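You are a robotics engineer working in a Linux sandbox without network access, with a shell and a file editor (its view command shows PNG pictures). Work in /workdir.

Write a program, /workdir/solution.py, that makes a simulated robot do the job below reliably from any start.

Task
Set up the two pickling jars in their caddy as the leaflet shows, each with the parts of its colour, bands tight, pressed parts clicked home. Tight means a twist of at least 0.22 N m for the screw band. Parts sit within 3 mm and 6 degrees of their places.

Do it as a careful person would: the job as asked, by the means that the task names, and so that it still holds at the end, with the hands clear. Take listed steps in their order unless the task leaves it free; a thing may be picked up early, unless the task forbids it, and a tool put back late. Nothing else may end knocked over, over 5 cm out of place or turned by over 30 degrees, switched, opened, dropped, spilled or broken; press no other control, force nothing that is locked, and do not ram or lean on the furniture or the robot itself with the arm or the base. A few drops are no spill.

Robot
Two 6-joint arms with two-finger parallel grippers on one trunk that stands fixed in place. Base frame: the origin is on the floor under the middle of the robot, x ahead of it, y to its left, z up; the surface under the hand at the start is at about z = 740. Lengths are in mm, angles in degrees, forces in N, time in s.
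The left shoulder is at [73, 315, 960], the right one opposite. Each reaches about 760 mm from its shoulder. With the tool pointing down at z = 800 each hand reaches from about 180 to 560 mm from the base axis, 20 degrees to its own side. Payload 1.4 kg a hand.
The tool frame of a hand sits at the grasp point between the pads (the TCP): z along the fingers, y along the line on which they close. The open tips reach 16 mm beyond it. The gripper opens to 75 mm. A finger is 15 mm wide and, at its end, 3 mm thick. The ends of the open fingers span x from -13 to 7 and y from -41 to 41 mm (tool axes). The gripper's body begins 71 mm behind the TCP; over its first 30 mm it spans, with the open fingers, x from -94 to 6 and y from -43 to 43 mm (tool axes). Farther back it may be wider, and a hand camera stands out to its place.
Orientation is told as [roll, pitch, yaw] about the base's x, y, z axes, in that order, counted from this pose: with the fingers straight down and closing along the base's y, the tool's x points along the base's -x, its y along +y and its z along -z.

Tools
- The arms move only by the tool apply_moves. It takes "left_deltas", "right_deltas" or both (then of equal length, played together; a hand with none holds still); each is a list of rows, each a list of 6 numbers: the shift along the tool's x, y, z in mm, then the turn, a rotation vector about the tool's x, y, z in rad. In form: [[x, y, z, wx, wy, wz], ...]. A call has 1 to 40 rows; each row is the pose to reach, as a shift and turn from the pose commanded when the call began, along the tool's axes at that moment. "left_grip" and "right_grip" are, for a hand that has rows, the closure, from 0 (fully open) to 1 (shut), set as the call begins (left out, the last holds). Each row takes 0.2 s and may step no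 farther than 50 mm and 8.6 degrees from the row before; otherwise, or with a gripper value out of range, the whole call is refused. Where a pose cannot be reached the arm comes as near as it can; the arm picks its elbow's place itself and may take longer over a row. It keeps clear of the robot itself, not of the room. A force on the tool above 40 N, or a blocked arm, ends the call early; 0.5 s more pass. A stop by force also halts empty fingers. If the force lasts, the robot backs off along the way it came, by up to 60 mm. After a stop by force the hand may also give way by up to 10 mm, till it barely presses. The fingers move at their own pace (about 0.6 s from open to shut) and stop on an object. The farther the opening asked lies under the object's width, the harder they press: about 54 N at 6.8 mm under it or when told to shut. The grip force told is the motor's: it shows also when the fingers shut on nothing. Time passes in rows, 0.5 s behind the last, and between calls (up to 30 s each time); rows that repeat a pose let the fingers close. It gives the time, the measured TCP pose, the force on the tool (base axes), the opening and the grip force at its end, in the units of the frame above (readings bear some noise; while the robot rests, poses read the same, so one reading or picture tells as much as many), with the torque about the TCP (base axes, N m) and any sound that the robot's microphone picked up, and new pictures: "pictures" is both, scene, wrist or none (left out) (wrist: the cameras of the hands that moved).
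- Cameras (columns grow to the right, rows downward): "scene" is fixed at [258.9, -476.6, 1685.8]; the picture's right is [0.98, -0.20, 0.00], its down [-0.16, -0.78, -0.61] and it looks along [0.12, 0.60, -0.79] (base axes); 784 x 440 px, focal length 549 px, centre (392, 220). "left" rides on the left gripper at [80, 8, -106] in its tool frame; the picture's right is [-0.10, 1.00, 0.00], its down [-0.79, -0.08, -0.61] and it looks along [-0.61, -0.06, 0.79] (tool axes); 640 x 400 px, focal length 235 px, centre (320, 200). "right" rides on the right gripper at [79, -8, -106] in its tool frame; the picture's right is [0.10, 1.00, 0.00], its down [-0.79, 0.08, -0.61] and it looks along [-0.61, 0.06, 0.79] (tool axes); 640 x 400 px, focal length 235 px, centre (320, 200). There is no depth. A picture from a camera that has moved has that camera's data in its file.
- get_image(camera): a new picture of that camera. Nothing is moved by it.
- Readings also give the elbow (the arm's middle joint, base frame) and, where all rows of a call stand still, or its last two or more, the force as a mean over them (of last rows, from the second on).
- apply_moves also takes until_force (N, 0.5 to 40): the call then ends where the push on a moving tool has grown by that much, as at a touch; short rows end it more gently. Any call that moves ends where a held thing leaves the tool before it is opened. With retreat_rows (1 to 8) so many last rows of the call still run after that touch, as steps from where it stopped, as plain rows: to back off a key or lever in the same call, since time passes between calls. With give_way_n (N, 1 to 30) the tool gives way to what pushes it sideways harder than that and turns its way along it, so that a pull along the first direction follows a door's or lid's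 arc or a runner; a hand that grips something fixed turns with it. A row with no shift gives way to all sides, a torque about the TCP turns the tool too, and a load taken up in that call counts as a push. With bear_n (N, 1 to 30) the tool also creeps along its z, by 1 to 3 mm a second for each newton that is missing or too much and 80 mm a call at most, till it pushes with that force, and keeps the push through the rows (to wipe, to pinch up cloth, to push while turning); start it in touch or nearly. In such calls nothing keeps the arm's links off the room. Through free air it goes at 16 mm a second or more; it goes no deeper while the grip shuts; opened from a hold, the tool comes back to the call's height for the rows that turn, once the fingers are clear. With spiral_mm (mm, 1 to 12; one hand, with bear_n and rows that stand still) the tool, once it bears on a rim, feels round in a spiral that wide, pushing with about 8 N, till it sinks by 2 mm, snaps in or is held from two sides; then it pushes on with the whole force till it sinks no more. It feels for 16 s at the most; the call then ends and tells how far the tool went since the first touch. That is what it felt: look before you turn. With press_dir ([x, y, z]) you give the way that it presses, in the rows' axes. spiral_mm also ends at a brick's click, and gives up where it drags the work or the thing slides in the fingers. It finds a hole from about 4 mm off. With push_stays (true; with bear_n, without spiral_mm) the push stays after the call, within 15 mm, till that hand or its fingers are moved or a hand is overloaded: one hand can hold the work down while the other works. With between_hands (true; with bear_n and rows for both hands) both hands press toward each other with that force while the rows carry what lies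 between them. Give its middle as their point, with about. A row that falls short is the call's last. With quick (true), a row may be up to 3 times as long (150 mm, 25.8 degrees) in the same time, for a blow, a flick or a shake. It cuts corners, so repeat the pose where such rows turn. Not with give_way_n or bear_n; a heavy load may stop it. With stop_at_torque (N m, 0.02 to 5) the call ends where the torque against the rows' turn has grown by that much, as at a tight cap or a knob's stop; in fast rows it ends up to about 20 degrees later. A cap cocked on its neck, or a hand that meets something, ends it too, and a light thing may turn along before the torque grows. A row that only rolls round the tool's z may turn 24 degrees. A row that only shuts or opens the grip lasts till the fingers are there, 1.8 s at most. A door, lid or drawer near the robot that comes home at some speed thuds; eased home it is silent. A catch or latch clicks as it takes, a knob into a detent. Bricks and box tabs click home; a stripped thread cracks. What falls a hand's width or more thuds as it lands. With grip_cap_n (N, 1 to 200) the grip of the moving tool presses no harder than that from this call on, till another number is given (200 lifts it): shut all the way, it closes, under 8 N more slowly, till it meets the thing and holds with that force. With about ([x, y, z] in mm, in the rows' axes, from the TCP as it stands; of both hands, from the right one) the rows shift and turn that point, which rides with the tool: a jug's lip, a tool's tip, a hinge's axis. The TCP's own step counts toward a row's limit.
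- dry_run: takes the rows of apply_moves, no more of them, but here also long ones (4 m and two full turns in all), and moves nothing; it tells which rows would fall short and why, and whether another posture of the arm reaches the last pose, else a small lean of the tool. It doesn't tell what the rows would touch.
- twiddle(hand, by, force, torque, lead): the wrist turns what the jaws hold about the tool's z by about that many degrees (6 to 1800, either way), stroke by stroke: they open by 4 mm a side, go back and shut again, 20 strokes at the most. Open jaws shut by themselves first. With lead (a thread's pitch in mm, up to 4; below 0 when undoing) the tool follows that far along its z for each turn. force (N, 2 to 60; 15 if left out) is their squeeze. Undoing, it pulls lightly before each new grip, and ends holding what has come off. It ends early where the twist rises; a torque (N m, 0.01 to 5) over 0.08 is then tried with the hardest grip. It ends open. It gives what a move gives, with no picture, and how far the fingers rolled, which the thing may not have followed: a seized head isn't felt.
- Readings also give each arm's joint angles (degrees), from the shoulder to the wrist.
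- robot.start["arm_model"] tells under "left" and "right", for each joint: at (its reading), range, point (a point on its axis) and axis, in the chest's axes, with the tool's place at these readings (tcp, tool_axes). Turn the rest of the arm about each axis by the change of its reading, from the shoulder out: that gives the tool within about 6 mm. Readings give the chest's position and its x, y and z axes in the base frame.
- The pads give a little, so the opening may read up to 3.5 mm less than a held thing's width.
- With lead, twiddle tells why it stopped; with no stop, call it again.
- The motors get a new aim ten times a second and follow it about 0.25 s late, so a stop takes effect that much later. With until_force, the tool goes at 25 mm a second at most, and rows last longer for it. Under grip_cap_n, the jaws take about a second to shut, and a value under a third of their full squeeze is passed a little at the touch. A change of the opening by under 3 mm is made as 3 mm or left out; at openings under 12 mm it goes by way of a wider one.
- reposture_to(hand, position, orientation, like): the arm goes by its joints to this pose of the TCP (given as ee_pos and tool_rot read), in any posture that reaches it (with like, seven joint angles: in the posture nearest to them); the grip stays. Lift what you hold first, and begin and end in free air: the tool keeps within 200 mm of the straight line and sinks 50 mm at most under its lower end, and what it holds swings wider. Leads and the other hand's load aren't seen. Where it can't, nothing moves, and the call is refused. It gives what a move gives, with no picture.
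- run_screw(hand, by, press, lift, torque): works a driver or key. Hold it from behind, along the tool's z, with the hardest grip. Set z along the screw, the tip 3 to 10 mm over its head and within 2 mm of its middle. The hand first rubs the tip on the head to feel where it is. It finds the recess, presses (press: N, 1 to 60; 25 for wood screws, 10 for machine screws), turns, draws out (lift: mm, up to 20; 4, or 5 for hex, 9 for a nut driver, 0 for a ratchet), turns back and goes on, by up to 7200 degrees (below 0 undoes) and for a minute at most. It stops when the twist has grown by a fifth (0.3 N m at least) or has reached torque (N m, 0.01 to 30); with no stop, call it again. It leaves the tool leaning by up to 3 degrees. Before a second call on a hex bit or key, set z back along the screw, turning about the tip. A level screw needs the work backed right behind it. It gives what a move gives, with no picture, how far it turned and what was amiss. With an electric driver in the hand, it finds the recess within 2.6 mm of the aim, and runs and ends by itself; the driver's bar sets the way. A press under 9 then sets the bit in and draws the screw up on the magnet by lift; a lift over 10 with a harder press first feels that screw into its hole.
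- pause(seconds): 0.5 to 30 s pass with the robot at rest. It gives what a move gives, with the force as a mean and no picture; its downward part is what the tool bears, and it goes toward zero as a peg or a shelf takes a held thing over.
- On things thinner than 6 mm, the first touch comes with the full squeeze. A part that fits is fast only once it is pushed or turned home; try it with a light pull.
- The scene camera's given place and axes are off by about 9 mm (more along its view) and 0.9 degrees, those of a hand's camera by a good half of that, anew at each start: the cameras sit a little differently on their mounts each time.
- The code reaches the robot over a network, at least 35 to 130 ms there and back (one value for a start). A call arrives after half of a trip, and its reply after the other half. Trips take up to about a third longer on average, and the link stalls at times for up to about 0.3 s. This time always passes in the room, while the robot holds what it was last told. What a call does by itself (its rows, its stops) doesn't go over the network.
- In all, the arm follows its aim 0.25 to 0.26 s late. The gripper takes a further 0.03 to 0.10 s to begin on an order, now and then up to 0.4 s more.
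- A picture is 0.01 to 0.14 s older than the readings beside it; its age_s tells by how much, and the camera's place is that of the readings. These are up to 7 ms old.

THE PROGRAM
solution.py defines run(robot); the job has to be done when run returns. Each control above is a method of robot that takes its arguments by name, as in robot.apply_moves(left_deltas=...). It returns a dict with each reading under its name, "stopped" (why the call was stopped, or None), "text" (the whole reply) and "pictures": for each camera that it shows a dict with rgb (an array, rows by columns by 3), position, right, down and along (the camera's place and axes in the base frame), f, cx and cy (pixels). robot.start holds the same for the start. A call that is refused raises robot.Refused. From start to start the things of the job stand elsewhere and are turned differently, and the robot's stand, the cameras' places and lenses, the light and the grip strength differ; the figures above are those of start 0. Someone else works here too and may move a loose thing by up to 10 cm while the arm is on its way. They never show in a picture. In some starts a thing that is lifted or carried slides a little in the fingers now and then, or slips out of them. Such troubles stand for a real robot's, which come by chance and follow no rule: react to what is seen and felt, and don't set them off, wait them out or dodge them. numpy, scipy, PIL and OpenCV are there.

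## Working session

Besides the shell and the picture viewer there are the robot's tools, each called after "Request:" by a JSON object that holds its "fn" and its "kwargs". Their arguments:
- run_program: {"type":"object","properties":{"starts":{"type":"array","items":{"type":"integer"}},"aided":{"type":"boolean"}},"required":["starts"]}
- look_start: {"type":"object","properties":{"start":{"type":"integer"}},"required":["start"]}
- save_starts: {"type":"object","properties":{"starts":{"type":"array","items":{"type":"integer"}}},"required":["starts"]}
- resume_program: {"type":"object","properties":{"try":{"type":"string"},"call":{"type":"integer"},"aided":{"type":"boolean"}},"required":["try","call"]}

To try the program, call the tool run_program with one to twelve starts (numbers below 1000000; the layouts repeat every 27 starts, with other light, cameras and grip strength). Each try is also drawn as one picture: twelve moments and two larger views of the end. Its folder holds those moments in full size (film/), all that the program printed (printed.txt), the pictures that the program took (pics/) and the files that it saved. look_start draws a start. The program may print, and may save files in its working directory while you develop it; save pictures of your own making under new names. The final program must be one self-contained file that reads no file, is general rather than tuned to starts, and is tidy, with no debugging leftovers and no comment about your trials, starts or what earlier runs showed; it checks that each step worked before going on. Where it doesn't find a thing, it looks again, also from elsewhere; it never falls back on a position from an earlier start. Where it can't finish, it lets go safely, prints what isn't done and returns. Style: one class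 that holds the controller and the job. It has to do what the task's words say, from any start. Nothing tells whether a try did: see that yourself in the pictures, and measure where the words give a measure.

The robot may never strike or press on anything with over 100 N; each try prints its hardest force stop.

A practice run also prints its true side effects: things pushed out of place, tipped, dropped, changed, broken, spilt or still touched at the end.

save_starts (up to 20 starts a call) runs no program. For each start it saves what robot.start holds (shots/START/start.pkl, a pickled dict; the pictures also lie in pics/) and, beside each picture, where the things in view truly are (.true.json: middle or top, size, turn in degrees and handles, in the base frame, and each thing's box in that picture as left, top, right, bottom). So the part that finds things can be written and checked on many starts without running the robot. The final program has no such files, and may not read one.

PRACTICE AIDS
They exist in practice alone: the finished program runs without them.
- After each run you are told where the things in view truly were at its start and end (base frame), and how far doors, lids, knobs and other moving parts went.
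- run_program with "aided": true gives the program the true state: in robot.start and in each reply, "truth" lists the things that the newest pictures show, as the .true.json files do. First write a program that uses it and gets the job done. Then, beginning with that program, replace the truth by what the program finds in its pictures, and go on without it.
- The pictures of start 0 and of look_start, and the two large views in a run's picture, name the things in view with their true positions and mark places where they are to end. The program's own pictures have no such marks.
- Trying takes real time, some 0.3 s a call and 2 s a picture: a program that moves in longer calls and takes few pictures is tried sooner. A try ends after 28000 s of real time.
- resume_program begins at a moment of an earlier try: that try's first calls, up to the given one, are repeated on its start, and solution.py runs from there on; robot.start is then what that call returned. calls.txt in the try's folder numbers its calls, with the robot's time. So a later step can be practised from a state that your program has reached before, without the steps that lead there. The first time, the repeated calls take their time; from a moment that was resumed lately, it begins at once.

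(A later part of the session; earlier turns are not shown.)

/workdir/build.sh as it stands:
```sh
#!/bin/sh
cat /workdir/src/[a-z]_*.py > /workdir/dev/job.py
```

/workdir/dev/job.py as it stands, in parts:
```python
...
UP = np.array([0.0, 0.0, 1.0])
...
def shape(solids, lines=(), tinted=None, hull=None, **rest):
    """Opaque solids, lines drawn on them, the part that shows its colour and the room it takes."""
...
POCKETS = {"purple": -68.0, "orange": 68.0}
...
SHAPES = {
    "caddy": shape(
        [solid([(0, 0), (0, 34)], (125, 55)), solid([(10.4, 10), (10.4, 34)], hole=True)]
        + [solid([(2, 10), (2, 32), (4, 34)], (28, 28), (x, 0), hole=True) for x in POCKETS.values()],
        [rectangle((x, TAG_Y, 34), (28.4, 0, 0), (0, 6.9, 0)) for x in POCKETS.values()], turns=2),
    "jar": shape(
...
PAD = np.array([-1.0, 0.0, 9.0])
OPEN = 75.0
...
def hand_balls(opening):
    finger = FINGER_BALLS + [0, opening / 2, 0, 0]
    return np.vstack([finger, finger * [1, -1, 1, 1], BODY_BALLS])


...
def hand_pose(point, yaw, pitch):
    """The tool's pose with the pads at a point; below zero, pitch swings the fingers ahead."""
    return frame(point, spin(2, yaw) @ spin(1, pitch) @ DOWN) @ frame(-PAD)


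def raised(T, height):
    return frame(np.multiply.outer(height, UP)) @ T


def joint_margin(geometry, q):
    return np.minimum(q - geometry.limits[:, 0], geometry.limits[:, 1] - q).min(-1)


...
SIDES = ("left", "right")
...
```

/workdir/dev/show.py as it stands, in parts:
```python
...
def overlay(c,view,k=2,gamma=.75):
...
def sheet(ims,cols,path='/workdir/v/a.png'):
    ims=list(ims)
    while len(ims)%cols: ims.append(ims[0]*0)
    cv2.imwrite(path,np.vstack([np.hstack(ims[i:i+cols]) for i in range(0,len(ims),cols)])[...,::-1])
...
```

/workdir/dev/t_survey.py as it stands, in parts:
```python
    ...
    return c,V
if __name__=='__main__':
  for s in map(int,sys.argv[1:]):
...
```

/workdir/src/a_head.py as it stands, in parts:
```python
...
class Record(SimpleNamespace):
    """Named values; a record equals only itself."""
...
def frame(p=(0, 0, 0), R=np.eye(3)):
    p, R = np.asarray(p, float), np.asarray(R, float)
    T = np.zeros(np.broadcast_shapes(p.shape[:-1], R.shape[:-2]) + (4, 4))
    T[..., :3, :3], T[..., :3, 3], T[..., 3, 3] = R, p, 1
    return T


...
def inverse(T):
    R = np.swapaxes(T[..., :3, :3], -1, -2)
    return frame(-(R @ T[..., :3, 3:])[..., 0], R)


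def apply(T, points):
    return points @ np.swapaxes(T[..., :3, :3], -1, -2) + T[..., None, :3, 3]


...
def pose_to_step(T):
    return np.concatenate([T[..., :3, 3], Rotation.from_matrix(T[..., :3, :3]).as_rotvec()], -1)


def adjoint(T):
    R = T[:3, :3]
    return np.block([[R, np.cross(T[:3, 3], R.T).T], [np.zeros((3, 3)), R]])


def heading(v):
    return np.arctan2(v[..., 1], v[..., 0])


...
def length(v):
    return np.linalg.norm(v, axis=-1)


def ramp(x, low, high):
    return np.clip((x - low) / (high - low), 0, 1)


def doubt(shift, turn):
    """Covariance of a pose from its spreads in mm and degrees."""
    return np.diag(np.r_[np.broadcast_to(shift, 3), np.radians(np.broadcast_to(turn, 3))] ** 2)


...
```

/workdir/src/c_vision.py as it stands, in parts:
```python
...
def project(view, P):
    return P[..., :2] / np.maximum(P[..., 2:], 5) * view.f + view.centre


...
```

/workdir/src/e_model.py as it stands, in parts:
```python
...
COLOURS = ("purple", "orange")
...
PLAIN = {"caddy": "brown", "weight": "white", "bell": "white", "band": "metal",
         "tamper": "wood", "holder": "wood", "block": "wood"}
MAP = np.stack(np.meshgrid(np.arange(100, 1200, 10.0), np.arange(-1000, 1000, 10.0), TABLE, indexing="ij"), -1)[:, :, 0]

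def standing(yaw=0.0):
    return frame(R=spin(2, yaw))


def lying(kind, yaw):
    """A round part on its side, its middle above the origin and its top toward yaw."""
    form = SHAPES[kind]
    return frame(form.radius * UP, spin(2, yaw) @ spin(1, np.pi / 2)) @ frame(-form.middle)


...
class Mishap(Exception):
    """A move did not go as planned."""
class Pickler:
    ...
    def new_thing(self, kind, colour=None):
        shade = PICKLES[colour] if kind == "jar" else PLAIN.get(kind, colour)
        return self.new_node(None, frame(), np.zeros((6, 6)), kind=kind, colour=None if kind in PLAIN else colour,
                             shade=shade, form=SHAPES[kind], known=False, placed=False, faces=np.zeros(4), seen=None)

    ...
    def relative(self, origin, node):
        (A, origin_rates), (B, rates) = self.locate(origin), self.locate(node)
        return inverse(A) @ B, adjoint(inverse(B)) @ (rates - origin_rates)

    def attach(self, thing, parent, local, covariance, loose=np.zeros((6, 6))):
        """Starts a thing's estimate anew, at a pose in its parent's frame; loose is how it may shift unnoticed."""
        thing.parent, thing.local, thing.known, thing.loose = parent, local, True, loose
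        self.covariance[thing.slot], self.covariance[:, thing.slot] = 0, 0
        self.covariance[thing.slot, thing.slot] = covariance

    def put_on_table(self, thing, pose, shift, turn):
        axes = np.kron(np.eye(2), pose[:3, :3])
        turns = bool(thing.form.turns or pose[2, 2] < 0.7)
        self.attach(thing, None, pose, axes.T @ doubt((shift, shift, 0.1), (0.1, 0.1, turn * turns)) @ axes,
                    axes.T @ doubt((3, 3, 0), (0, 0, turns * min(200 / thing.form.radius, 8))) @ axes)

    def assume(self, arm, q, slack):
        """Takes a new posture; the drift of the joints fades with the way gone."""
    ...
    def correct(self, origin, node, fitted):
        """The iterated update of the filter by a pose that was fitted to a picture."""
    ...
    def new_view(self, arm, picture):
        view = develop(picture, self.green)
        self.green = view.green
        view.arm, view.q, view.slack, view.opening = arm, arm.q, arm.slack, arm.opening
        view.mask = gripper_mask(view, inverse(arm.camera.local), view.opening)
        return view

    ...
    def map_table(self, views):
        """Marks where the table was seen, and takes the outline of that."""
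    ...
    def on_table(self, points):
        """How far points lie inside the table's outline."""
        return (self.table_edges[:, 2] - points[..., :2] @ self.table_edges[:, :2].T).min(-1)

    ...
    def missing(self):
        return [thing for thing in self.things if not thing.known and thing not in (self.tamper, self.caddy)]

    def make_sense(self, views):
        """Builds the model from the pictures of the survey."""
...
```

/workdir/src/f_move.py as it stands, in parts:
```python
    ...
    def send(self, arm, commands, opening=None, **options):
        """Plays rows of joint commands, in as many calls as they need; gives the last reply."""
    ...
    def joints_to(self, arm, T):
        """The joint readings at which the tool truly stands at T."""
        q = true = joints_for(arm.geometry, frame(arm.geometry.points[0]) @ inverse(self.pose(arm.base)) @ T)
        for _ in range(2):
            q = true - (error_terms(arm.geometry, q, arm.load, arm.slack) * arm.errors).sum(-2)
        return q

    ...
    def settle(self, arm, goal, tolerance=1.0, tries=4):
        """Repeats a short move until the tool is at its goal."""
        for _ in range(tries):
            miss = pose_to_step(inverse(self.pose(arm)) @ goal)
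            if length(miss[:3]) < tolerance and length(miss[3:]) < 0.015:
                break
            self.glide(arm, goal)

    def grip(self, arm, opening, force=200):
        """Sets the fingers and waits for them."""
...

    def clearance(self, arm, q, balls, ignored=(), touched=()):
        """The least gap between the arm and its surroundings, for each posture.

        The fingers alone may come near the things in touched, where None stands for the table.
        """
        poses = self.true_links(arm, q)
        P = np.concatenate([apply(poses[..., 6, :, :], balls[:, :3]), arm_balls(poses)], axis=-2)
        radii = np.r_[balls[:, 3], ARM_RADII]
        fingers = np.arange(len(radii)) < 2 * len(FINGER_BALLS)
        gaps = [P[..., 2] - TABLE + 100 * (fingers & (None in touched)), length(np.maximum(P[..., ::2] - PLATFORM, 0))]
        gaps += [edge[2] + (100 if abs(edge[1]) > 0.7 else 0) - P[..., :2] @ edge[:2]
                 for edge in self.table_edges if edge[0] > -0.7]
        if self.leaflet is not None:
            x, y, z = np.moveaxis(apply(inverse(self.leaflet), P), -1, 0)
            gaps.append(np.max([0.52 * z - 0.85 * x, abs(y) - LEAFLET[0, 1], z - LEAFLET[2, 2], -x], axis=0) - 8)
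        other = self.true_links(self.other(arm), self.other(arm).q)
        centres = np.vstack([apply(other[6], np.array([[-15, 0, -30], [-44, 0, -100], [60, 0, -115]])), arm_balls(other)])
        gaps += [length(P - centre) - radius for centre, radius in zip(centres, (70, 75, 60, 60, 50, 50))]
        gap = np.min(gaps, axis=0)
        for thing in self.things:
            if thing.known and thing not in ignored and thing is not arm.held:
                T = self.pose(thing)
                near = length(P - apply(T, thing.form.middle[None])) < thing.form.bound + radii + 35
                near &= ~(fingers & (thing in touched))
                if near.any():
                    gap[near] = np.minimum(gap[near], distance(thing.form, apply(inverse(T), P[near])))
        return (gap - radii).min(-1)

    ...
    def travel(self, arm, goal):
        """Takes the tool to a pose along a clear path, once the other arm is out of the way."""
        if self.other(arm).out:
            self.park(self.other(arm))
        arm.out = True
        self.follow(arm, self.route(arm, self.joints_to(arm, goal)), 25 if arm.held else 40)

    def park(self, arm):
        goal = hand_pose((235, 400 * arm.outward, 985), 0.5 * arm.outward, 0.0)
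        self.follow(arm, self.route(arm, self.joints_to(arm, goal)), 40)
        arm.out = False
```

```bash
cd /workdir; cat > src/g_plan.py <<'E'

    # ------------------------------------------------------------ planning

    def grasps(self, thing, pose, pitches, opening, support):
        """For each arm and each kind of grasp of a thing at a pose: its cost, and the tool's pose for it."""
        part, upright = PARTS[thing.kind], pose[2, 2] > 0.7
        yaws = np.radians(np.arange(0, 360, 15 if upright else 180))[:, None]
        heights = part.floor + 7 * (abs(np.cos(pitches)) + abs(np.sin(pitches)))
        tools = pose @ hand_pose(heights[:, None] * UP, yaws, pitches)
        rise = part.depth + 15 if support else 35
        touched = [None] + ancestors(support)
        cost = np.full((2,) + tools.shape[:2], np.inf)
        for arm, row in zip(self.arms, cost):
            q = self.joints_to(arm, np.array([tools, raised(tools, rise / 2), raised(tools, rise)]))
            margin = np.degrees(joint_margin(arm.geometry, q).min(0))
            fits = (margin > 6) & (tools[..., 2, 2] < 0.1)
            if fits.any():
                gap = self.clearance(arm, q[:, fits], hand_balls(opening), [thing], touched, alone=True).min(0)
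                lean = np.degrees(np.arctan2(-tools[fits][:, 2, 0], -tools[fits][:, 2, 2]))
                row[fits] = np.where(gap > 3, ramp(gap, 20, 0) ** 2 * 8 + ramp(margin[fits], 25, 0) ** 2 * 3
                                     + ((lean - part.lean) / part.leeway) ** 2 + (q[0, fits, 5] / 1.6) ** 2
                                     + (q[0, fits, 4] / 0.6) ** 2, np.inf)
        if thing.form.turns:
            return Record(pose=pose, cost=cost.ravel(), tools=np.tile(tools.reshape(-1, 4, 4), (2, 1, 1)))
        best = cost.argmin(1)
        return Record(pose=pose, cost=cost.min(1).ravel(), tools=tools[best, np.arange(len(pitches))].reshape(-1, 4, 4))

    def free_spots(self, thing):
        """Spots on the table, well apart, at which a thing could be set down."""
        cells = MAP[::2, ::2].reshape(-1, 3)
        cells = cells[(self.on_table(cells) > 55) & (cells[:, 0] > 230) & (cells[:, 0] < 560) & (abs(cells[:, 1]) < 560)]
        room = self.room(cells + 8 * UP, [t for t in self.things if t.known and t is not thing]) - thing.form.radius
        spots = []
        for cell, free in sorted(zip(cells, room), key=lambda pair: -min(pair[1], 50) + abs(pair[0][0] - 380) / 20):
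            if free > 20 and all(length(cell - spot) > 70 for spot in spots):
                spots.append(cell)
        return spots

    def plan(self, thing, seat, support):
        """The next leg of a thing's way to its seat: straight there, or to a spot for a new grasp."""
        part, pose = PARTS[thing.kind], self.pose(thing)
        upright = pose[2, 2] > 0.7
        pitches = np.radians(np.arange(-45, 21, 5) if upright else np.arange(-130, 131, 5))
        start = self.grasps(thing, pose, pitches, min(part.width + 16, OPEN), thing.parent)
        ends = [self.grasps(thing, seat, pitches, min(part.width + 8, OPEN), support)]
        rest = [0.0]
        if (start.cost + ends[0].cost).min() > RELAY + 2:
            yaws = heading(seat[:3, 0]) + np.radians(np.arange(0, 360, 30 if thing.form.turns or not upright else 360))
            stands = [standing(yaw) if upright else lying(thing.kind, yaw) for yaw in yaws]
            ends += [self.grasps(thing, frame(spot) @ stand, pitches, min(part.width + 16, OPEN), None)
                     for spot in self.free_spots(thing) for stand in stands]
            costs = np.array([end.cost for end in ends])
            legs = np.array([(costs + row).min(1) for row in costs]) + RELAY
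            rest = np.minimum(legs[0], (legs[1:] + legs[0, 1:, None]).min(0, initial=np.inf))
            rest[0] = 0
        total = np.array([start.cost + end.cost + more for end, more in zip(ends, rest)])
        index, way = np.unravel_index(total.argmin(), total.shape)
        if np.isinf(total[index, way]):
            raise Mishap("no way to take it there")
        return Record(arm=self.arms[2 * way // total.shape[1]], grasp=inverse(pose) @ start.tools[way],
                      spot=ends[index].pose if index else None, tool=ends[index].tools[way], cost=total[index, way])
E
cat > src/h_work.py <<'E'

    # ------------------------------------------------------------ taking and setting down

    def hold(self, arm, thing):
        """Makes a thing ride with the tool in the model, with its axis midway between the pads."""
        local, rates = self.relative(arm, thing)
        rows = rates @ self.covariance
        self.covariance[thing.slot], self.covariance[:, thing.slot] = rows, rows.T
        to_thing = adjoint(inverse(local) @ frame(PAD))
        self.covariance[thing.slot, thing.slot] = rows @ rates.T + to_thing @ doubt((0.4, 2, 0.4), (2, 1, 1)) @ to_thing.T
        thing.parent, thing.local, arm.held = arm, local, thing
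        thing.loose = to_thing @ doubt((3, 0, 3), (0, 5, 0)) @ to_thing.T
        sideways = local[1, :3]
        points = np.array([[0, 0, PARTS[thing.kind].floor + z] for z in (-10, 25)])
        rates = np.c_[[sideways] * 2, np.cross(points, sideways)] / 0.25
        self.correct(arm, thing, Record(A=local, H=rates.T @ rates, b=-rates.T @ apply(local, points)[:, 1] / 0.25))
        arm.load = -PARTS[thing.kind].weight * UP

    def sight(self, arm, thing):
        """Takes a picture that has to show a thing where it is expected."""
        self.look(arm)
        if not thing.seen:
            raise Mishap(f"the {thing.kind} isn't where it was", thing)

    def pick(self, arm, thing, grasp):
        part = PARTS[thing.kind]
        planned = self.pose(thing) @ grasp
        rise = part.depth + 15 if thing.parent else 35
        self.send(arm, [arm.command] * 2, min(part.width + 16, OPEN))
        self.travel(arm, raised(planned, 35))
        self.sight(arm, thing)
        if length(pose_to_step(inverse(planned) @ self.pose(thing) @ grasp) / [20, 20, 20, 0.4, 0.4, 0.4]) > 1:
            raise Mishap(f"the {thing.kind} stands otherwise than planned")
        self.settle(arm, raised(self.pose(thing) @ grasp, 30), 2.0)
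        self.glide(arm, raised(self.pose(thing) @ grasp, 3))
        self.sight(arm, thing)
        self.settle(arm, self.pose(thing) @ grasp, 0.8)
        self.grip(arm, 0, part.squeeze)
        if not -5 < arm.opening - part.width < 3:
            raise Mishap(f"the fingers missed the {thing.kind}", thing)
        self.hold(arm, thing)
        self.glide(arm, raised(self.pose(arm), rise))
        self.sight(arm, thing)

    def aim(self, arm, seat, planned):
        """The tool's pose that brings the held thing to a seat; a round thing is turned as planned."""
        local = arm.held.local
        if not arm.held.form.turns:
            R = (inverse(seat) @ planned @ local)[:3, :3]
            seat = seat @ standing(np.arctan2(R[1, 0] - R[0, 1], R[0, 0] + R[1, 1]))
        return seat @ inverse(local)

    def relax(self, arm):
        """Takes the command back to where the arm is, so that it presses on nothing."""
        self.send(arm, np.linspace(arm.command, arm.q + arm.bias, 4)[1:])

    def let_go(self, arm, opening):
        thing, arm.held, arm.load = arm.held, None, np.zeros(3)
        self.grip(arm, min(opening, OPEN))
        return thing

    def set_down(self, arm, spot, planned):
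        """Sets the held thing on a free spot of the table."""
        self.travel(arm, raised(self.aim(arm, spot, planned), 25))
        self.sight(arm, arm.held)
        self.settle(arm, raised(self.aim(arm, spot, planned), 6), 2.0)
        self.settle(arm, raised(self.aim(arm, spot, planned), -0.5), 1.5, 2)
        thing, pose = arm.held, self.pose(arm.held)
        self.let_go(arm, PARTS[thing.kind].width + 16)
        self.put_on_table(thing, frame((pose - spot)[:3, 3] * [1, 1, 0]) @ spot, 2, 5)
        self.glide(arm, raised(self.pose(arm), 35))
        self.sight(arm, thing)

    def seat_of(self, thing):
        """The thing that a part sits on, and its pose there."""
        part = PARTS[thing.kind]
        support = next(t for t in self.things if t.kind == part.on and (t is self.caddy or t.jar == thing.jar))
        return support, frame((POCKETS[thing.jar] if thing.kind == "jar" else 0, 0, part.height))

    def offset(self, thing):
        """Where a part's foot is, counted from its seat."""
        support, local = self.seat_of(thing)
        return (inverse(self.pose(support) @ local) @ self.pose(thing))[:3, 3]

    def line_up(self, arm, planned):
        """Brings the held part to just above the mouth of its seat."""
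        thing, part = arm.held, PARTS[arm.held.kind]
        support, local = self.seat_of(thing)

        def over(height):
            return self.aim(arm, self.pose(support) @ local @ frame(height * UP), planned)

        self.travel(arm, over(part.depth + 18))
        self.sight(arm, thing)
        self.settle(arm, over(part.depth + 10), 2.0)
        for _ in range(4):
            self.settle(arm, over(part.depth + 3), 0.6)
            self.sight(arm, thing)
            if length(self.offset(thing)[:2]) < 0.8:
                break
        return over
E
python - <<'E'
p='/workdir/src/e_model.py'; s=open(p).read()
s=s.replace('''def standing(''','''# How a part is held: its width, the lowest height of the fingertips, the squeeze, its weight, the best lean of the
# fingers and their leeway in degrees. Where it goes: on what, how high, how deep into it and with which push.
PARTS = {kind: Record(**dict(zip("width floor squeeze weight lean leeway on height depth push".split(), row)))
         for kind, row in {
    "jar": (50, 88, 200, 2.5, -10, 25, "caddy", 10, 24, 3),
    "weight": (13.6, 15, 30, 0.4, -20, 10, "jar", 69, 33, 0),
    "lid": (23.8, 9, 40, 0, -10, 25, "jar", 97.2, 4.8, 4),
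    "band": (58, 2.5, 40, 0, -5, 20, "jar", 91.5, 13, 4),
    "grommet": (22, 9.5, 40, 0, -10, 20, "lid", 9.2, 8.8, 25),
    "airlock": (33, 29, 40, 0, -20, 45, "grommet", 4, 13, 25),
    "bell": (22, 22, 15, 0, -10, 25, "airlock", 39, 21, 0),
    "cap": (39, 2.5, 30, 0, -10, 20, "airlock", 48, 12, 25),
    "tamper": (22, 83, 30, 0.2, -20, 25, "caddy", 10, 24, 2)}.items()}
RELAY = 5


def ancestors(thing):
    return [thing] + ancestors(thing.parent) if thing else []


def standing(''',1)
s=s.replace('''colour=None if kind in PLAIN else colour,
''','''colour=None if kind in PLAIN else colour, jar=colour,
''')
open(p,'w').write(s)
p='/workdir/src/f_move.py'; s=open(p).read()
s=s.replace("ignored=(), touched=()):","ignored=(), touched=(), alone=False):")
s=s.replace('''for centre, radius in zip(centres, (70, 75, 60, 60, 50, 50))]''','''for centre, radius in zip(centres, (70, 75, 60, 60, 50, 50)) if not alone]''')
open(p,'w').write(s)
E
cat > src/i_job.py <<'E'

    # ------------------------------------------------------------ the steps

    def peek(self, arm, x, y, z, yaw, pitch):
        """A picture from a pose that is given for the left arm and mirrored for the right one."""
        self.travel(arm, hand_pose((x, y * arm.outward, z), np.radians(yaw) * arm.outward, np.radians(pitch)))
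        return self.new_view(arm, self.robot.get_image(camera=arm.side)["pictures"][arm.side])

    def survey(self):
        for arm in self.arms:
            self.park(arm)
        views = [self.peek(arm, *pose) for arm in self.arms for pose in INNER_VIEWS]
        self.map_table(views)
        for arm in self.arms[::-1]:
            end = arm.outward * MAP[self.on_table(MAP) > 0][:, 1] if len(self.table_edges) else np.zeros(1)
            views += [self.peek(arm, x, np.clip(end.max() - 130, 300, y), *rest) for x, y, *rest in OUTER_VIEWS]
        now = [(arm.q, arm.slack) for arm in self.arms]
        self.make_sense(views)
        for arm, (q, slack) in zip(self.arms, now):
            self.assume(arm, q, slack)
        return views
E
python - <<'E'
p='/workdir/src/e_model.py'; s=open(p).read()
s=s.replace('''RELAY = 5
''','''RELAY = 5
INNER_VIEWS = [(280, 300, 950, -25, 3), (300, 110, 950, -5, 0), (450, 120, 980, -35, -20), (440, 310, 980, -5, -15)]
OUTER_VIEWS = [(470, 500, 980, 10, -18), (300, 500, 950, 35, 0)]
''')
open(p,'w').write(s)
E
./build.sh
cat > dev/lab.py <<'E'
"""Development wrapper: logs, keeps pictures with overlays, pickles the state for resume_program."""
import sys, pickle, time, traceback
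sys.path.insert(0,'/workdir/dev')
from show import *
class Counter:
    def __init__(s,robot,n=0): s.r=robot; s.n=n; s.start=robot.start; s.Refused=robot.Refused; s.last=None
    def __getattr__(s,name):
        f=getattr(s.r,name)
        def g(**kw):
            s.n+=1; rep=f(**kw); s.last=rep
            extra=[l for l in rep['text'].split('\n') if not l.startswith(('t:','left_','right_','chest','left joints','right joints'))]
            if extra and name!='get_image': print(f'   [{s.n}]',' | '.join(extra)[:400])
            return rep
        return g
def name(t): return f"{(t.jar or '')[:1]}.{t.kind}"
class Lab(Pickler):
    verbose=True
    def save(s,tag):
        r=s.robot; s.robot=None; s.calls=r.n; pickle.dump(s,open(f'state_{tag}.pkl','wb')); s.robot=r; print(f'== {tag} at call {r.n}')
    @staticmethod
    def load(path,robot):
        s=pickle.load(open('/workdir/runs/'+path,'rb')); s.robot=Counter(robot,s.calls); return s
    def look(s,arm):
        r=s.robot; s.robot=None; before=pickle.dumps(s); s.robot=r
        v=super().look(arm); n=s.robot.n
        pickle.dump((before,arm.side,r.last['pictures'][arm.side]),open(f'look_{n}.pkl','wb'))
        cv2.imwrite(f'o_{n}.jpg',overlay(s,v,3)[...,::-1],[1,92])
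        tcp=s.pose(arm)[:3,3]; near=[t for t in s.things if t.known and (t.seen is False or t.seen and length(apply(s.pose(t),t.form.middle[None])[0]-tcp)<110)]
        if s.verbose: print(f'  look {n}:',*[f"{name(t)}{'' if t.seen else '!'}({t.fitted.count},{t.fitted.coloured:.2f},{t.fitted.support:.2f})" for t in near], *(['off',s.offset(arm.held)] if arm.held and length(s.offset(arm.held))<70 else []))
        return v
    def glide(s,arm,goal,*a,**k):
        rep=super().glide(arm,goal,*a,**k); T=s.pose(arm)
        if s.verbose>1: print(f'   glide {s.robot.n} miss',T[:3,3]-goal[:3,3],np.degrees(length(pose_to_step(inverse(T)@goal)[3:])).round(1),'F',arm.force)
        return rep
    def plan(s,thing,*a):
        t=time.time(); leg=super().plan(thing,*a); T=s.pose(thing)@leg.grasp
        f=lambda T:f"{T[:3,3].round()} yaw {np.degrees(heading(T[:3,1]))-90:.0f} lean {np.degrees(np.arctan2(-T[2,0],-T[2,2])):.0f}"
        print(f'plan {name(thing)} {leg.arm.side} cost {leg.cost:.1f} {f(T)} -> {"relay" if leg.spot is not None else "seat"} {f(leg.tool)} ({time.time()-t:.1f}s)'); return leg
    def get(s,kind,jar=None): return next(t for t in s.things if t.kind==kind and t.jar==jar)
    def st(s,arm,tag=''): print(f'   {tag} [{s.robot.n}] off',s.offset(arm.held) if arm.held else s.pose(arm)[:3,3],'F',arm.force,'M',arm.moment,'w',arm.opening)
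E
cat > solution.py <<'E'
import sys; sys.path.insert(0,'/workdir/dev')
from lab import *
def run(robot):
    c=Lab(Counter(robot)); c.verbose=2; V=c.survey(); c.save('survey'); print([name(t) for t in c.missing()])
    for col in COLOURS:
        t=c.get('jar',col); sup,local=c.seat_of(t); print(t.faces)
        while True:
            leg=c.plan(t,c.pose(sup)@local,sup); arm=leg.arm
            c.pick(arm,t,leg.grasp); c.st(arm,'picked')
            if leg.spot is None: break
            c.set_down(arm,leg.spot,leg.tool)
        over=c.line_up(arm,leg.tool); c.save('lined'+col)
        for h in (18,10,3,0,-2): c.glide(arm,over(h),5); c.st(arm)
        c.relax(arm); c.st(arm); c.let_go(arm,70); c.attach(t,sup,local,doubt((.5,.5,.2),(.2,.2,1)),doubt((2,2,4),3)); c.glide(arm,raised(c.pose(arm),35)); c.look(arm); print(c.offset(t)); c.save('jar'+col)
E
```

```text
(no output)
```

Request:
{"fn": "run_program", "kwargs": {"starts": [4]}}

```text
start 4: the program ran to its end; ended at 186 s after 124 calls; force stops 0; side effects: none; picture: runs/011_start4/film.png
truly, at the start (base frame, mm): jar caddy middle [453.0, 7.0, 757.0], turned -83.0 degrees; cabbage jar middle [355.0, 259.0, 791.0], turned 149.0 degrees; pickle weight middle [321.0, -4.0, 754.0], turned 94.0 degrees; purple jar lid middle [553.0, 196.0, 749.0], turned -24.0 degrees; float bell middle [299.0, 186.0, 755.0], turned -77.0 degrees; carrot jar middle [376.0, -298.0, 791.0], turned -129.0 degrees; pickle weight middle [266.0, -205.0, 754.0], turned 3.0 degrees; orange jar lid middle [326.0, 116.0, 749.0], turned 11.0 degrees; float bell middle [577.0, -394.0, 755.0], turned -55.0 degrees; wooden tamper middle [312.0, -113.0, 803.0], turned -87.0 degrees; screw band middle [406.0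, 391.0, 747.0], turned -64.0 degrees; purple grommet middle [351.0, 49.0, 748.0], turned -143.0 degrees; purple airlock middle [491.0, 396.0, 756.0], turned -114.0 degrees; purple dust cap middle [259.0, 262.0, 747.0], turned 136.0 degrees; screw band middle [271.0, -400.0, 747.0], turned -84.0 degrees; orange grommet middle [357.0, -174.0, 748.0], turned -166.0 degrees
truly, at the end (base frame, mm): jar caddy middle [453.0, 7.0, 757.0], turned -83.0 degrees; cabbage jar middle [444.0, 75.0, 801.0], turned 7.0 degrees; pickle weight middle [321.0, -4.0, 754.0], turned 94.0 degrees; float bell middle [299.0, 186.0, 755.0], turned -77.0 degrees; carrot jar middle [462.0, -61.0, 801.0], turned -82.0 degrees; pickle weight middle [266.0, -205.0, 754.0], turned 3.0 degrees; orange jar lid middle [326.0, 116.0, 749.0], turned 11.0 degrees; float bell middle [577.0, -394.0, 755.0], turned -55.0 degrees; wooden tamper middle [312.0, -113.0, 803.0], turned -87.0 degrees; screw band middle [406.0, 391.0, 747.0], turned -64.0 degrees; purple grommet middle [351.0, 49.0, 748.0], turned -143.0 degrees; purple airlock middle [491.0, 396.0, 756.0], turned -114.0 degrees; purple dust cap middle [259.0, 262.0, 747.0], turned 136.0 degrees; screw band middle [271.0, -400.0, 747.0], turned -84.0 degrees; orange grommet middle [357.0, -174.0, 748.0], turned -166.0 degrees; orange airlock middle [477.0, -215.0, 756.0], turned 85.0 degrees
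.18 -120.57   21.2 ] F [-0.9 -0.6 -4.5] M [0.   0.01 0.  ] w 49.7
  look 90: o.jar(160,0.83,0.55) off [-3.02 -3.27 38.09]
   glide 91 miss [-0.41  0.42 -4.22] 0.4 F [ 1.4  1.7 -3.3]
   glide 92 miss [-1.58 -0.81 -4.52] 0.8 F [ 0.3  0.1 -4.7]
   glide 93 miss [-0.09 -0.09 -2.44] 0.2 F [ 2.1  1.1 -4. ]
   glide 94 miss [-0.63 -0.44 -2.42] 0.3 F [-0.5  0.  -4.5]
   glide 95 miss [-0.12  0.12  0.69] 0.1 F [ 2.   1.6 -2.5]
   glide 96 miss [-0.6  -0.54 -0.72] 0.2 F [ 0.2  0.3 -2.7]
   glide 97 miss [-0.7  -0.58 -0.5 ] 0.2 F [-1.1  0.  -3.6]
   glide 98 miss [1.15 0.94 2.69] 0.4 F [ 1.2  0.5 -4.4]
  look 99: o.jar(161,0.81,0.58) off [-2.79  2.38 29.01]
   glide 100 miss [-1.34 -0.34 -1.22] 0.3 F [-2.1 -0.8 -3.9]
   glide 101 miss [ 0.01  0.43 -1.  ] 0.2 F [-1.  -0.5 -4.6]
   glide 102 miss [0.51 0.21 0.56] 0.2 F [-0.9 -0.6 -3.7]
   glide 103 miss [0.58 0.25 0.67] 0.2 F [ 0.4  0.3 -3.4]
  look 104: o.jar(161,0.81,0.58) off [-1.36  0.41 27.48]
   glide 105 miss [-0.22  0.62 -0.13] 0.1 F [ 1.6  1.6 -3.4]
   glide 106 miss [-1.5  -0.38 -1.33] 0.3 F [ 1.5  1.1 -3.2]
   glide 107 miss [-1.16 -0.18 -0.11] 0.2 F [ 0.3 -0.4 -4.9]
   glide 108 miss [0.5  0.59 1.92] 0.2 F [ 1.3  0.6 -2.6]
  look 109: o.jar(161,0.81,0.57) off [-1.2   1.28 28.95]
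   glide 110 miss [ 1.08 -0.75  0.42] 0.3 F [ 1.  -0.4 -3.5]
   glide 111 miss [-0.33 -0.96 -0.01] 0.2 F [ 2.1  2.2 -3. ]
   glide 112 miss [ 0.3  -0.68  0.06] 0.2 F [ 1.6  1.  -3.4]
   glide 113 miss [-0.08 -0.29 -0.2 ] 0.1 F [-0.4  0.1 -3.5]
  look 114: o.jar(161,0.80,0.58) off [ 0.07  0.96 27.12]
== linedorange at call 114
   glide 115 miss [-0.61 -1.21 -1.1 ] 0.1 F [-1.3 -0.3 -3.2]
    [115] off [ 1.13 -0.92 16.9 ] F [-1.3 -0.3 -3.2] M [0.   0.01 0.01] w 49.7
   glide 116 miss [-0.82 -0.79  1.83] 0.1 F [ 0.  -0.5 -3. ]
    [116] off [ 0.41 -0.85 11.84] F [ 0.  -0.5 -3. ] M [-0.01  0.04  0.03] w 49.7
   glide 117 miss [ 0.07 -0.47  0.19] 0.2 F [-2.6 -0.5 -3.5]
    [117] off [ 0.55 -0.31  3.18] F [-2.6 -0.5 -3.5] M [0.   0.02 0.  ] w 49.7
   glide 118 miss [-0.37 -0.13  1.76] 0.1 F [ 0.5  0.8 -3.4]
    [118] off [ 0.08 -0.61  1.76] F [ 0.5  0.8 -3.4] M [-0.01  0.05  0.02] w 49.7
   glide 119 miss [-0.23 -0.22  0.92] 0.0 F [ 0.7 -0.2 -1.5]
    [119] off [ 0.14 -0.31 -1.08] F [ 0.7 -0.2 -1.5] M [-0.01  0.06  0.01] w 49.7
    [120] off [ 0.13 -0.53 -1.09] F [-0.5 -0.7 -1.5] M [0.02 0.03 0.01] w 49.7
   glide 123 miss [ 1.28  0.01 -0.66] 0.2 F [1.4 0.9 0. ]
  look 124: o.jar(144,0.68,0.65)
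[ 0.07 -0.31  0.  ]
== jarorange at call 124
```

```bash
cd /workdir; ls runs | tail -3; grep -v glide runs/011_start4/printed.txt | head -50; grep -c glide runs/011_start4/printed.txt
```

```text
010_start31
010_start32
011_start4
== survey at call 28
[]
[ 1.55  0.4  -1.17 -8.98]
plan p.jar left cost 1.0 [337. 267. 845.] yaw 14 lean -10 -> seat [426.  79. 855.] yaw -127 lean -10 (0.1s)
  look 31: p.jar(78,0.84,0.56)
  look 34: p.jar(90,0.69,0.51) p.weight!(41,0.40,0.72)
  look 42: p.jar(82,0.99,0.72)
   picked [42] off [-198.48  -56.59   15.9 ] F [ 0.6  0.2 -4.1] M [-0.01 -0.01 -0.01] w 48.9
  look 44: p.jar(82,0.75,0.54) o.lid!(103,0.05,0.71) off [-3.39 -7.9  39.74]
  look 53: p.jar(82,0.72,0.49) o.lid!(104,0.02,0.74) off [ 1.67 -0.46 26.02]
  look 58: p.jar(82,0.74,0.51) o.lid!(104,0.03,0.72) off [ 1.11 -0.66 27.22]
  look 61: p.jar(82,0.73,0.56) o.lid!(104,0.03,0.74) off [ 1.01 -0.71 26.7 ]
  look 66: p.jar(82,0.74,0.58) o.lid!(104,0.02,0.72) off [-1.01 -1.62 25.37]
== linedpurple at call 66
    [67] off [ 0.26 -0.4  19.81] F [ 0.4 -0.4 -4.4] M [-0.04  0.06  0.  ] w 48.9
    [68] off [-1.   -0.94 14.63] F [-1.  -0.9 -1.1] M [0.03 0.06 0.04] w 48.9
    [69] off [-1.5 -1.4  4.9] F [-0.5  0.5 -2.1] M [-0.07  0.05  0.02] w 48.9
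    [70] off [-1.27 -1.28 -2.5 ] F [-1.2  0.9 -1.5] M [-0.01  0.05  0.  ] w 48.7
    [71] off [-1.34 -1.66 -3.63] F [-0.5 -1.6 -2.3] M [0.   0.03 0.03] w 48.7
    [72] off [-1.03 -2.13 -3.8 ] F [-0.2 -0.4 -2. ] M [ 0.04 -0.01 -0.01] w 48.7
  look 76: p.jar(78,0.77,0.42) o.lid!(104,0.03,0.73)
[0.22 0.01 0.01]
== jarpurple at call 76
[ 9.   -2.    0.   -6.49]
plan o.jar right cost 1.3 [ 360. -296.  845.] yaw -7 lean 10 -> seat [443. -56. 855.] yaw 38 lean 10 (0.1s)
  look 80: o.jar(142,0.53,0.46)
  look 83: o.jar(163,0.52,0.52)
  look 88: o.jar(161,0.59,0.65)
   picked [88] off [ 225.18 -120.57   21.2 ] F [-0.9 -0.6 -4.5] M [0.   0.01 0.  ] w 49.7
  look 90: o.jar(160,0.83,0.55) off [-3.02 -3.27 38.09]
  look 99: o.jar(161,0.81,0.58) off [-2.79  2.38 29.01]
  look 104: o.jar(161,0.81,0.58) off [-1.36  0.41 27.48]
  look 109: o.jar(161,0.81,0.57) off [-1.2   1.28 28.95]
  look 114: o.jar(161,0.80,0.58) off [ 0.07  0.96 27.12]
== linedorange at call 114
    [115] off [ 1.13 -0.92 16.9 ] F [-1.3 -0.3 -3.2] M [0.   0.01 0.01] w 49.7
    [116] off [ 0.41 -0.85 11.84] F [ 0.  -0.5 -3. ] M [-0.01  0.04  0.03] w 49.7
    [117] off [ 0.55 -0.31  3.18] F [-2.6 -0.5 -3.5] M [0.   0.02 0.  ] w 49.7
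    [118] off [ 0.08 -0.61  1.76] F [ 0.5  0.8 -3.4] M [-0.01  0.05  0.02] w 49.7
    [119] off [ 0.14 -0.31 -1.08] F [ 0.7 -0.2 -1.5] M [-0.01  0.06  0.01] w 49.7
    [120] off [ 0.13 -0.53 -1.09] F [-0.5 -0.7 -1.5] M [0.02 0.03 0.01] w 49.7
  look 124: o.jar(144,0.68,0.65)
[ 0.07 -0.31  0.  ]
== jarorange at call 124
61
```

View /workdir/runs/011_start4/film.png

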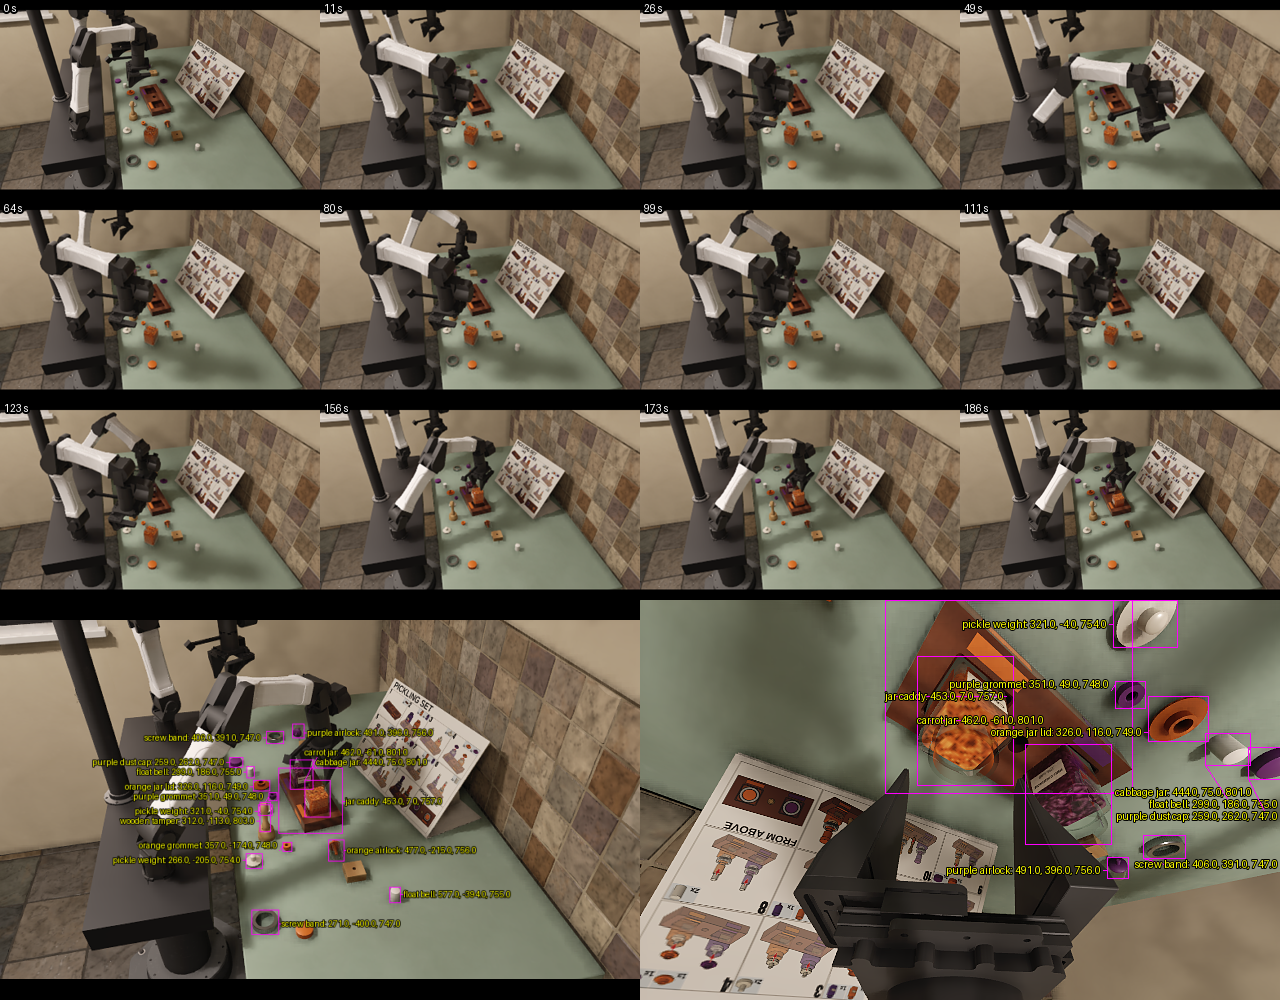

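```bash
cd /workdir; cat > dev/crop.py <<'E'
import sys,cv2,numpy as np,glob
run=glob.glob(f'/workdir/runs/{sys.argv[1]}*')[0]; box=list(map(int,sys.argv[2].split(','))); ims=[]
for n in sys.argv[3:]:
    im=cv2.imread(f'{run}/o_{n}.jpg')[box[1]:box[1]+box[3],box[0]:box[0]+box[2]].copy(); cv2.putText(im,n,(5,20),0,.7,(255,255,255),2); ims.append(im)
cols=min(len(ims),max(1,1900//box[2]))
while len(ims)%cols: ims.append(ims[0]*0)
cv2.imwrite('/workdir/v/a.png',np.vstack([np.hstack(ims[i:i+cols]) for i in range(0,len(ims),cols)]))
E
python dev/crop.py 011 660,450,600,600 31 42 66 80 114 124
```

```text
(no output)
```

View /workdir/v/a.png

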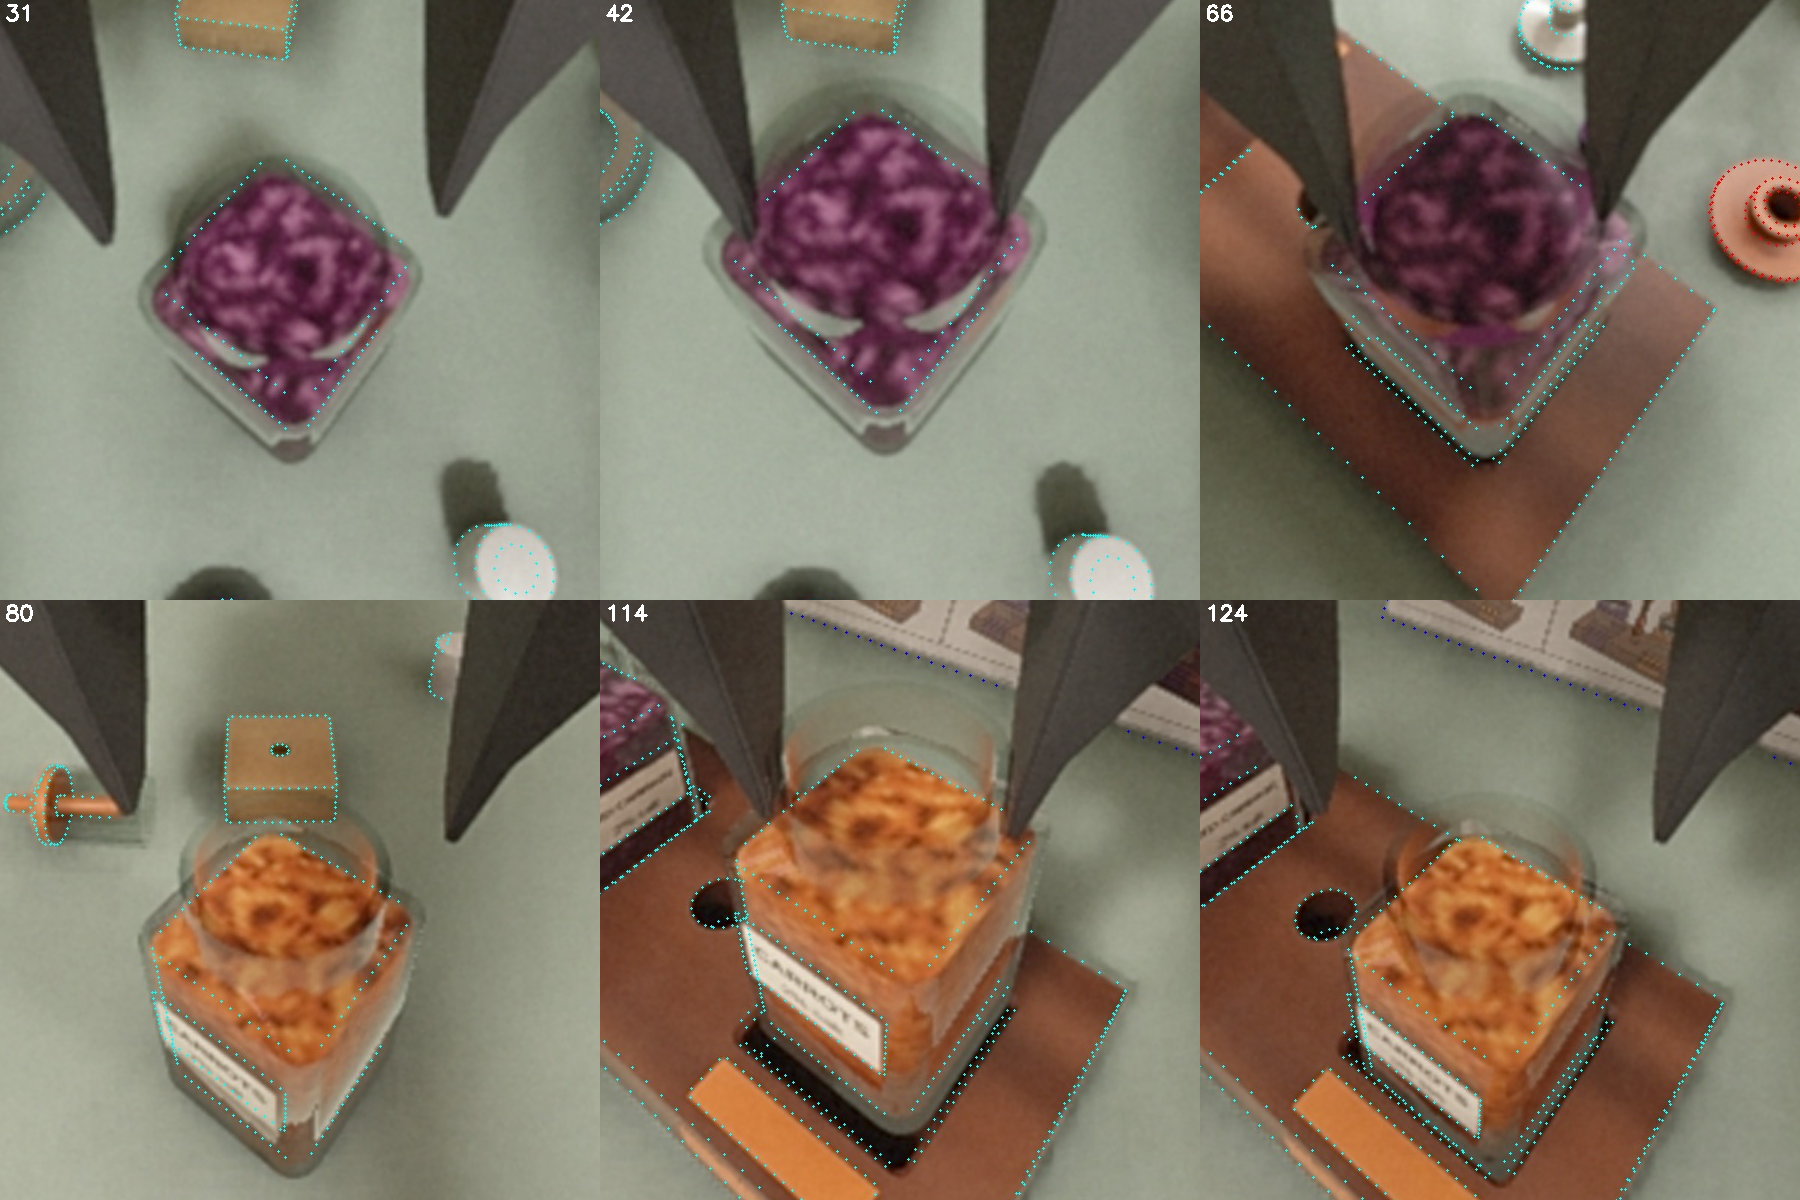

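```bash
cd /workdir; sed -i 's/lean = np.degrees(np.arctan2(-tools\[fits\]\[:, 2, 0\]/lean = np.degrees(np.arctan2(tools[fits][:, 2, 0]/' src/g_plan.py; sed -i 's/np.arctan2(-T\[2,0\],-T\[2,2\])/np.arctan2(T[2,0],-T[2,2])/' dev/lab.py; ./build.sh; cat > dev/t_jar.py <<'E'
from lab import *
def get(run,n):
    b,side,pic=pickle.load(open(glob.glob(f'/workdir/runs/{run}*/look_{n}.pkl')[0],'rb')); c=pickle.loads(b)
    arm=c.arms[SIDES.index(side)]
    for t in c.things: t.form=SHAPES[t.kind]
    return c,arm,c.new_view(arm,pic)
def cut(c,v,t,im,k,half):
    u=project(v,apply(c.relative(v.arm.camera,t)[0],t.form.middle[None]))[0]; u=((np.array([639.5,399.5])-u)*k).astype(int)
    im=cv2.copyMakeBorder(im,half,half,half,half,0); return im[u[1]:u[1]+2*half,u[0]:u[0]+2*half]
if __name__=='__main__':
    ims=[]
    for n,col in ((80,'orange'),(83,'orange'),(90,'orange'),(124,'orange'),(124,'purple'),(76,'purple')):
        c,arm,v=get('011',n); k=4
        g=cv2.resize(v.rgb,None,fx=k,fy=k,interpolation=cv2.INTER_CUBIC)[::-1,::-1]
        x=cut(c,v,c.get('jar',col),np.ascontiguousarray(g),k,320).astype(float); ims.append(np.uint8(np.clip((x-np.percentile(x,1))/(np.percentile(x,99)-np.percentile(x,1)),0,1)*255))
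    sheet(ims,3)
E
cd dev; python t_jar.py
```

```text
(no output)
```

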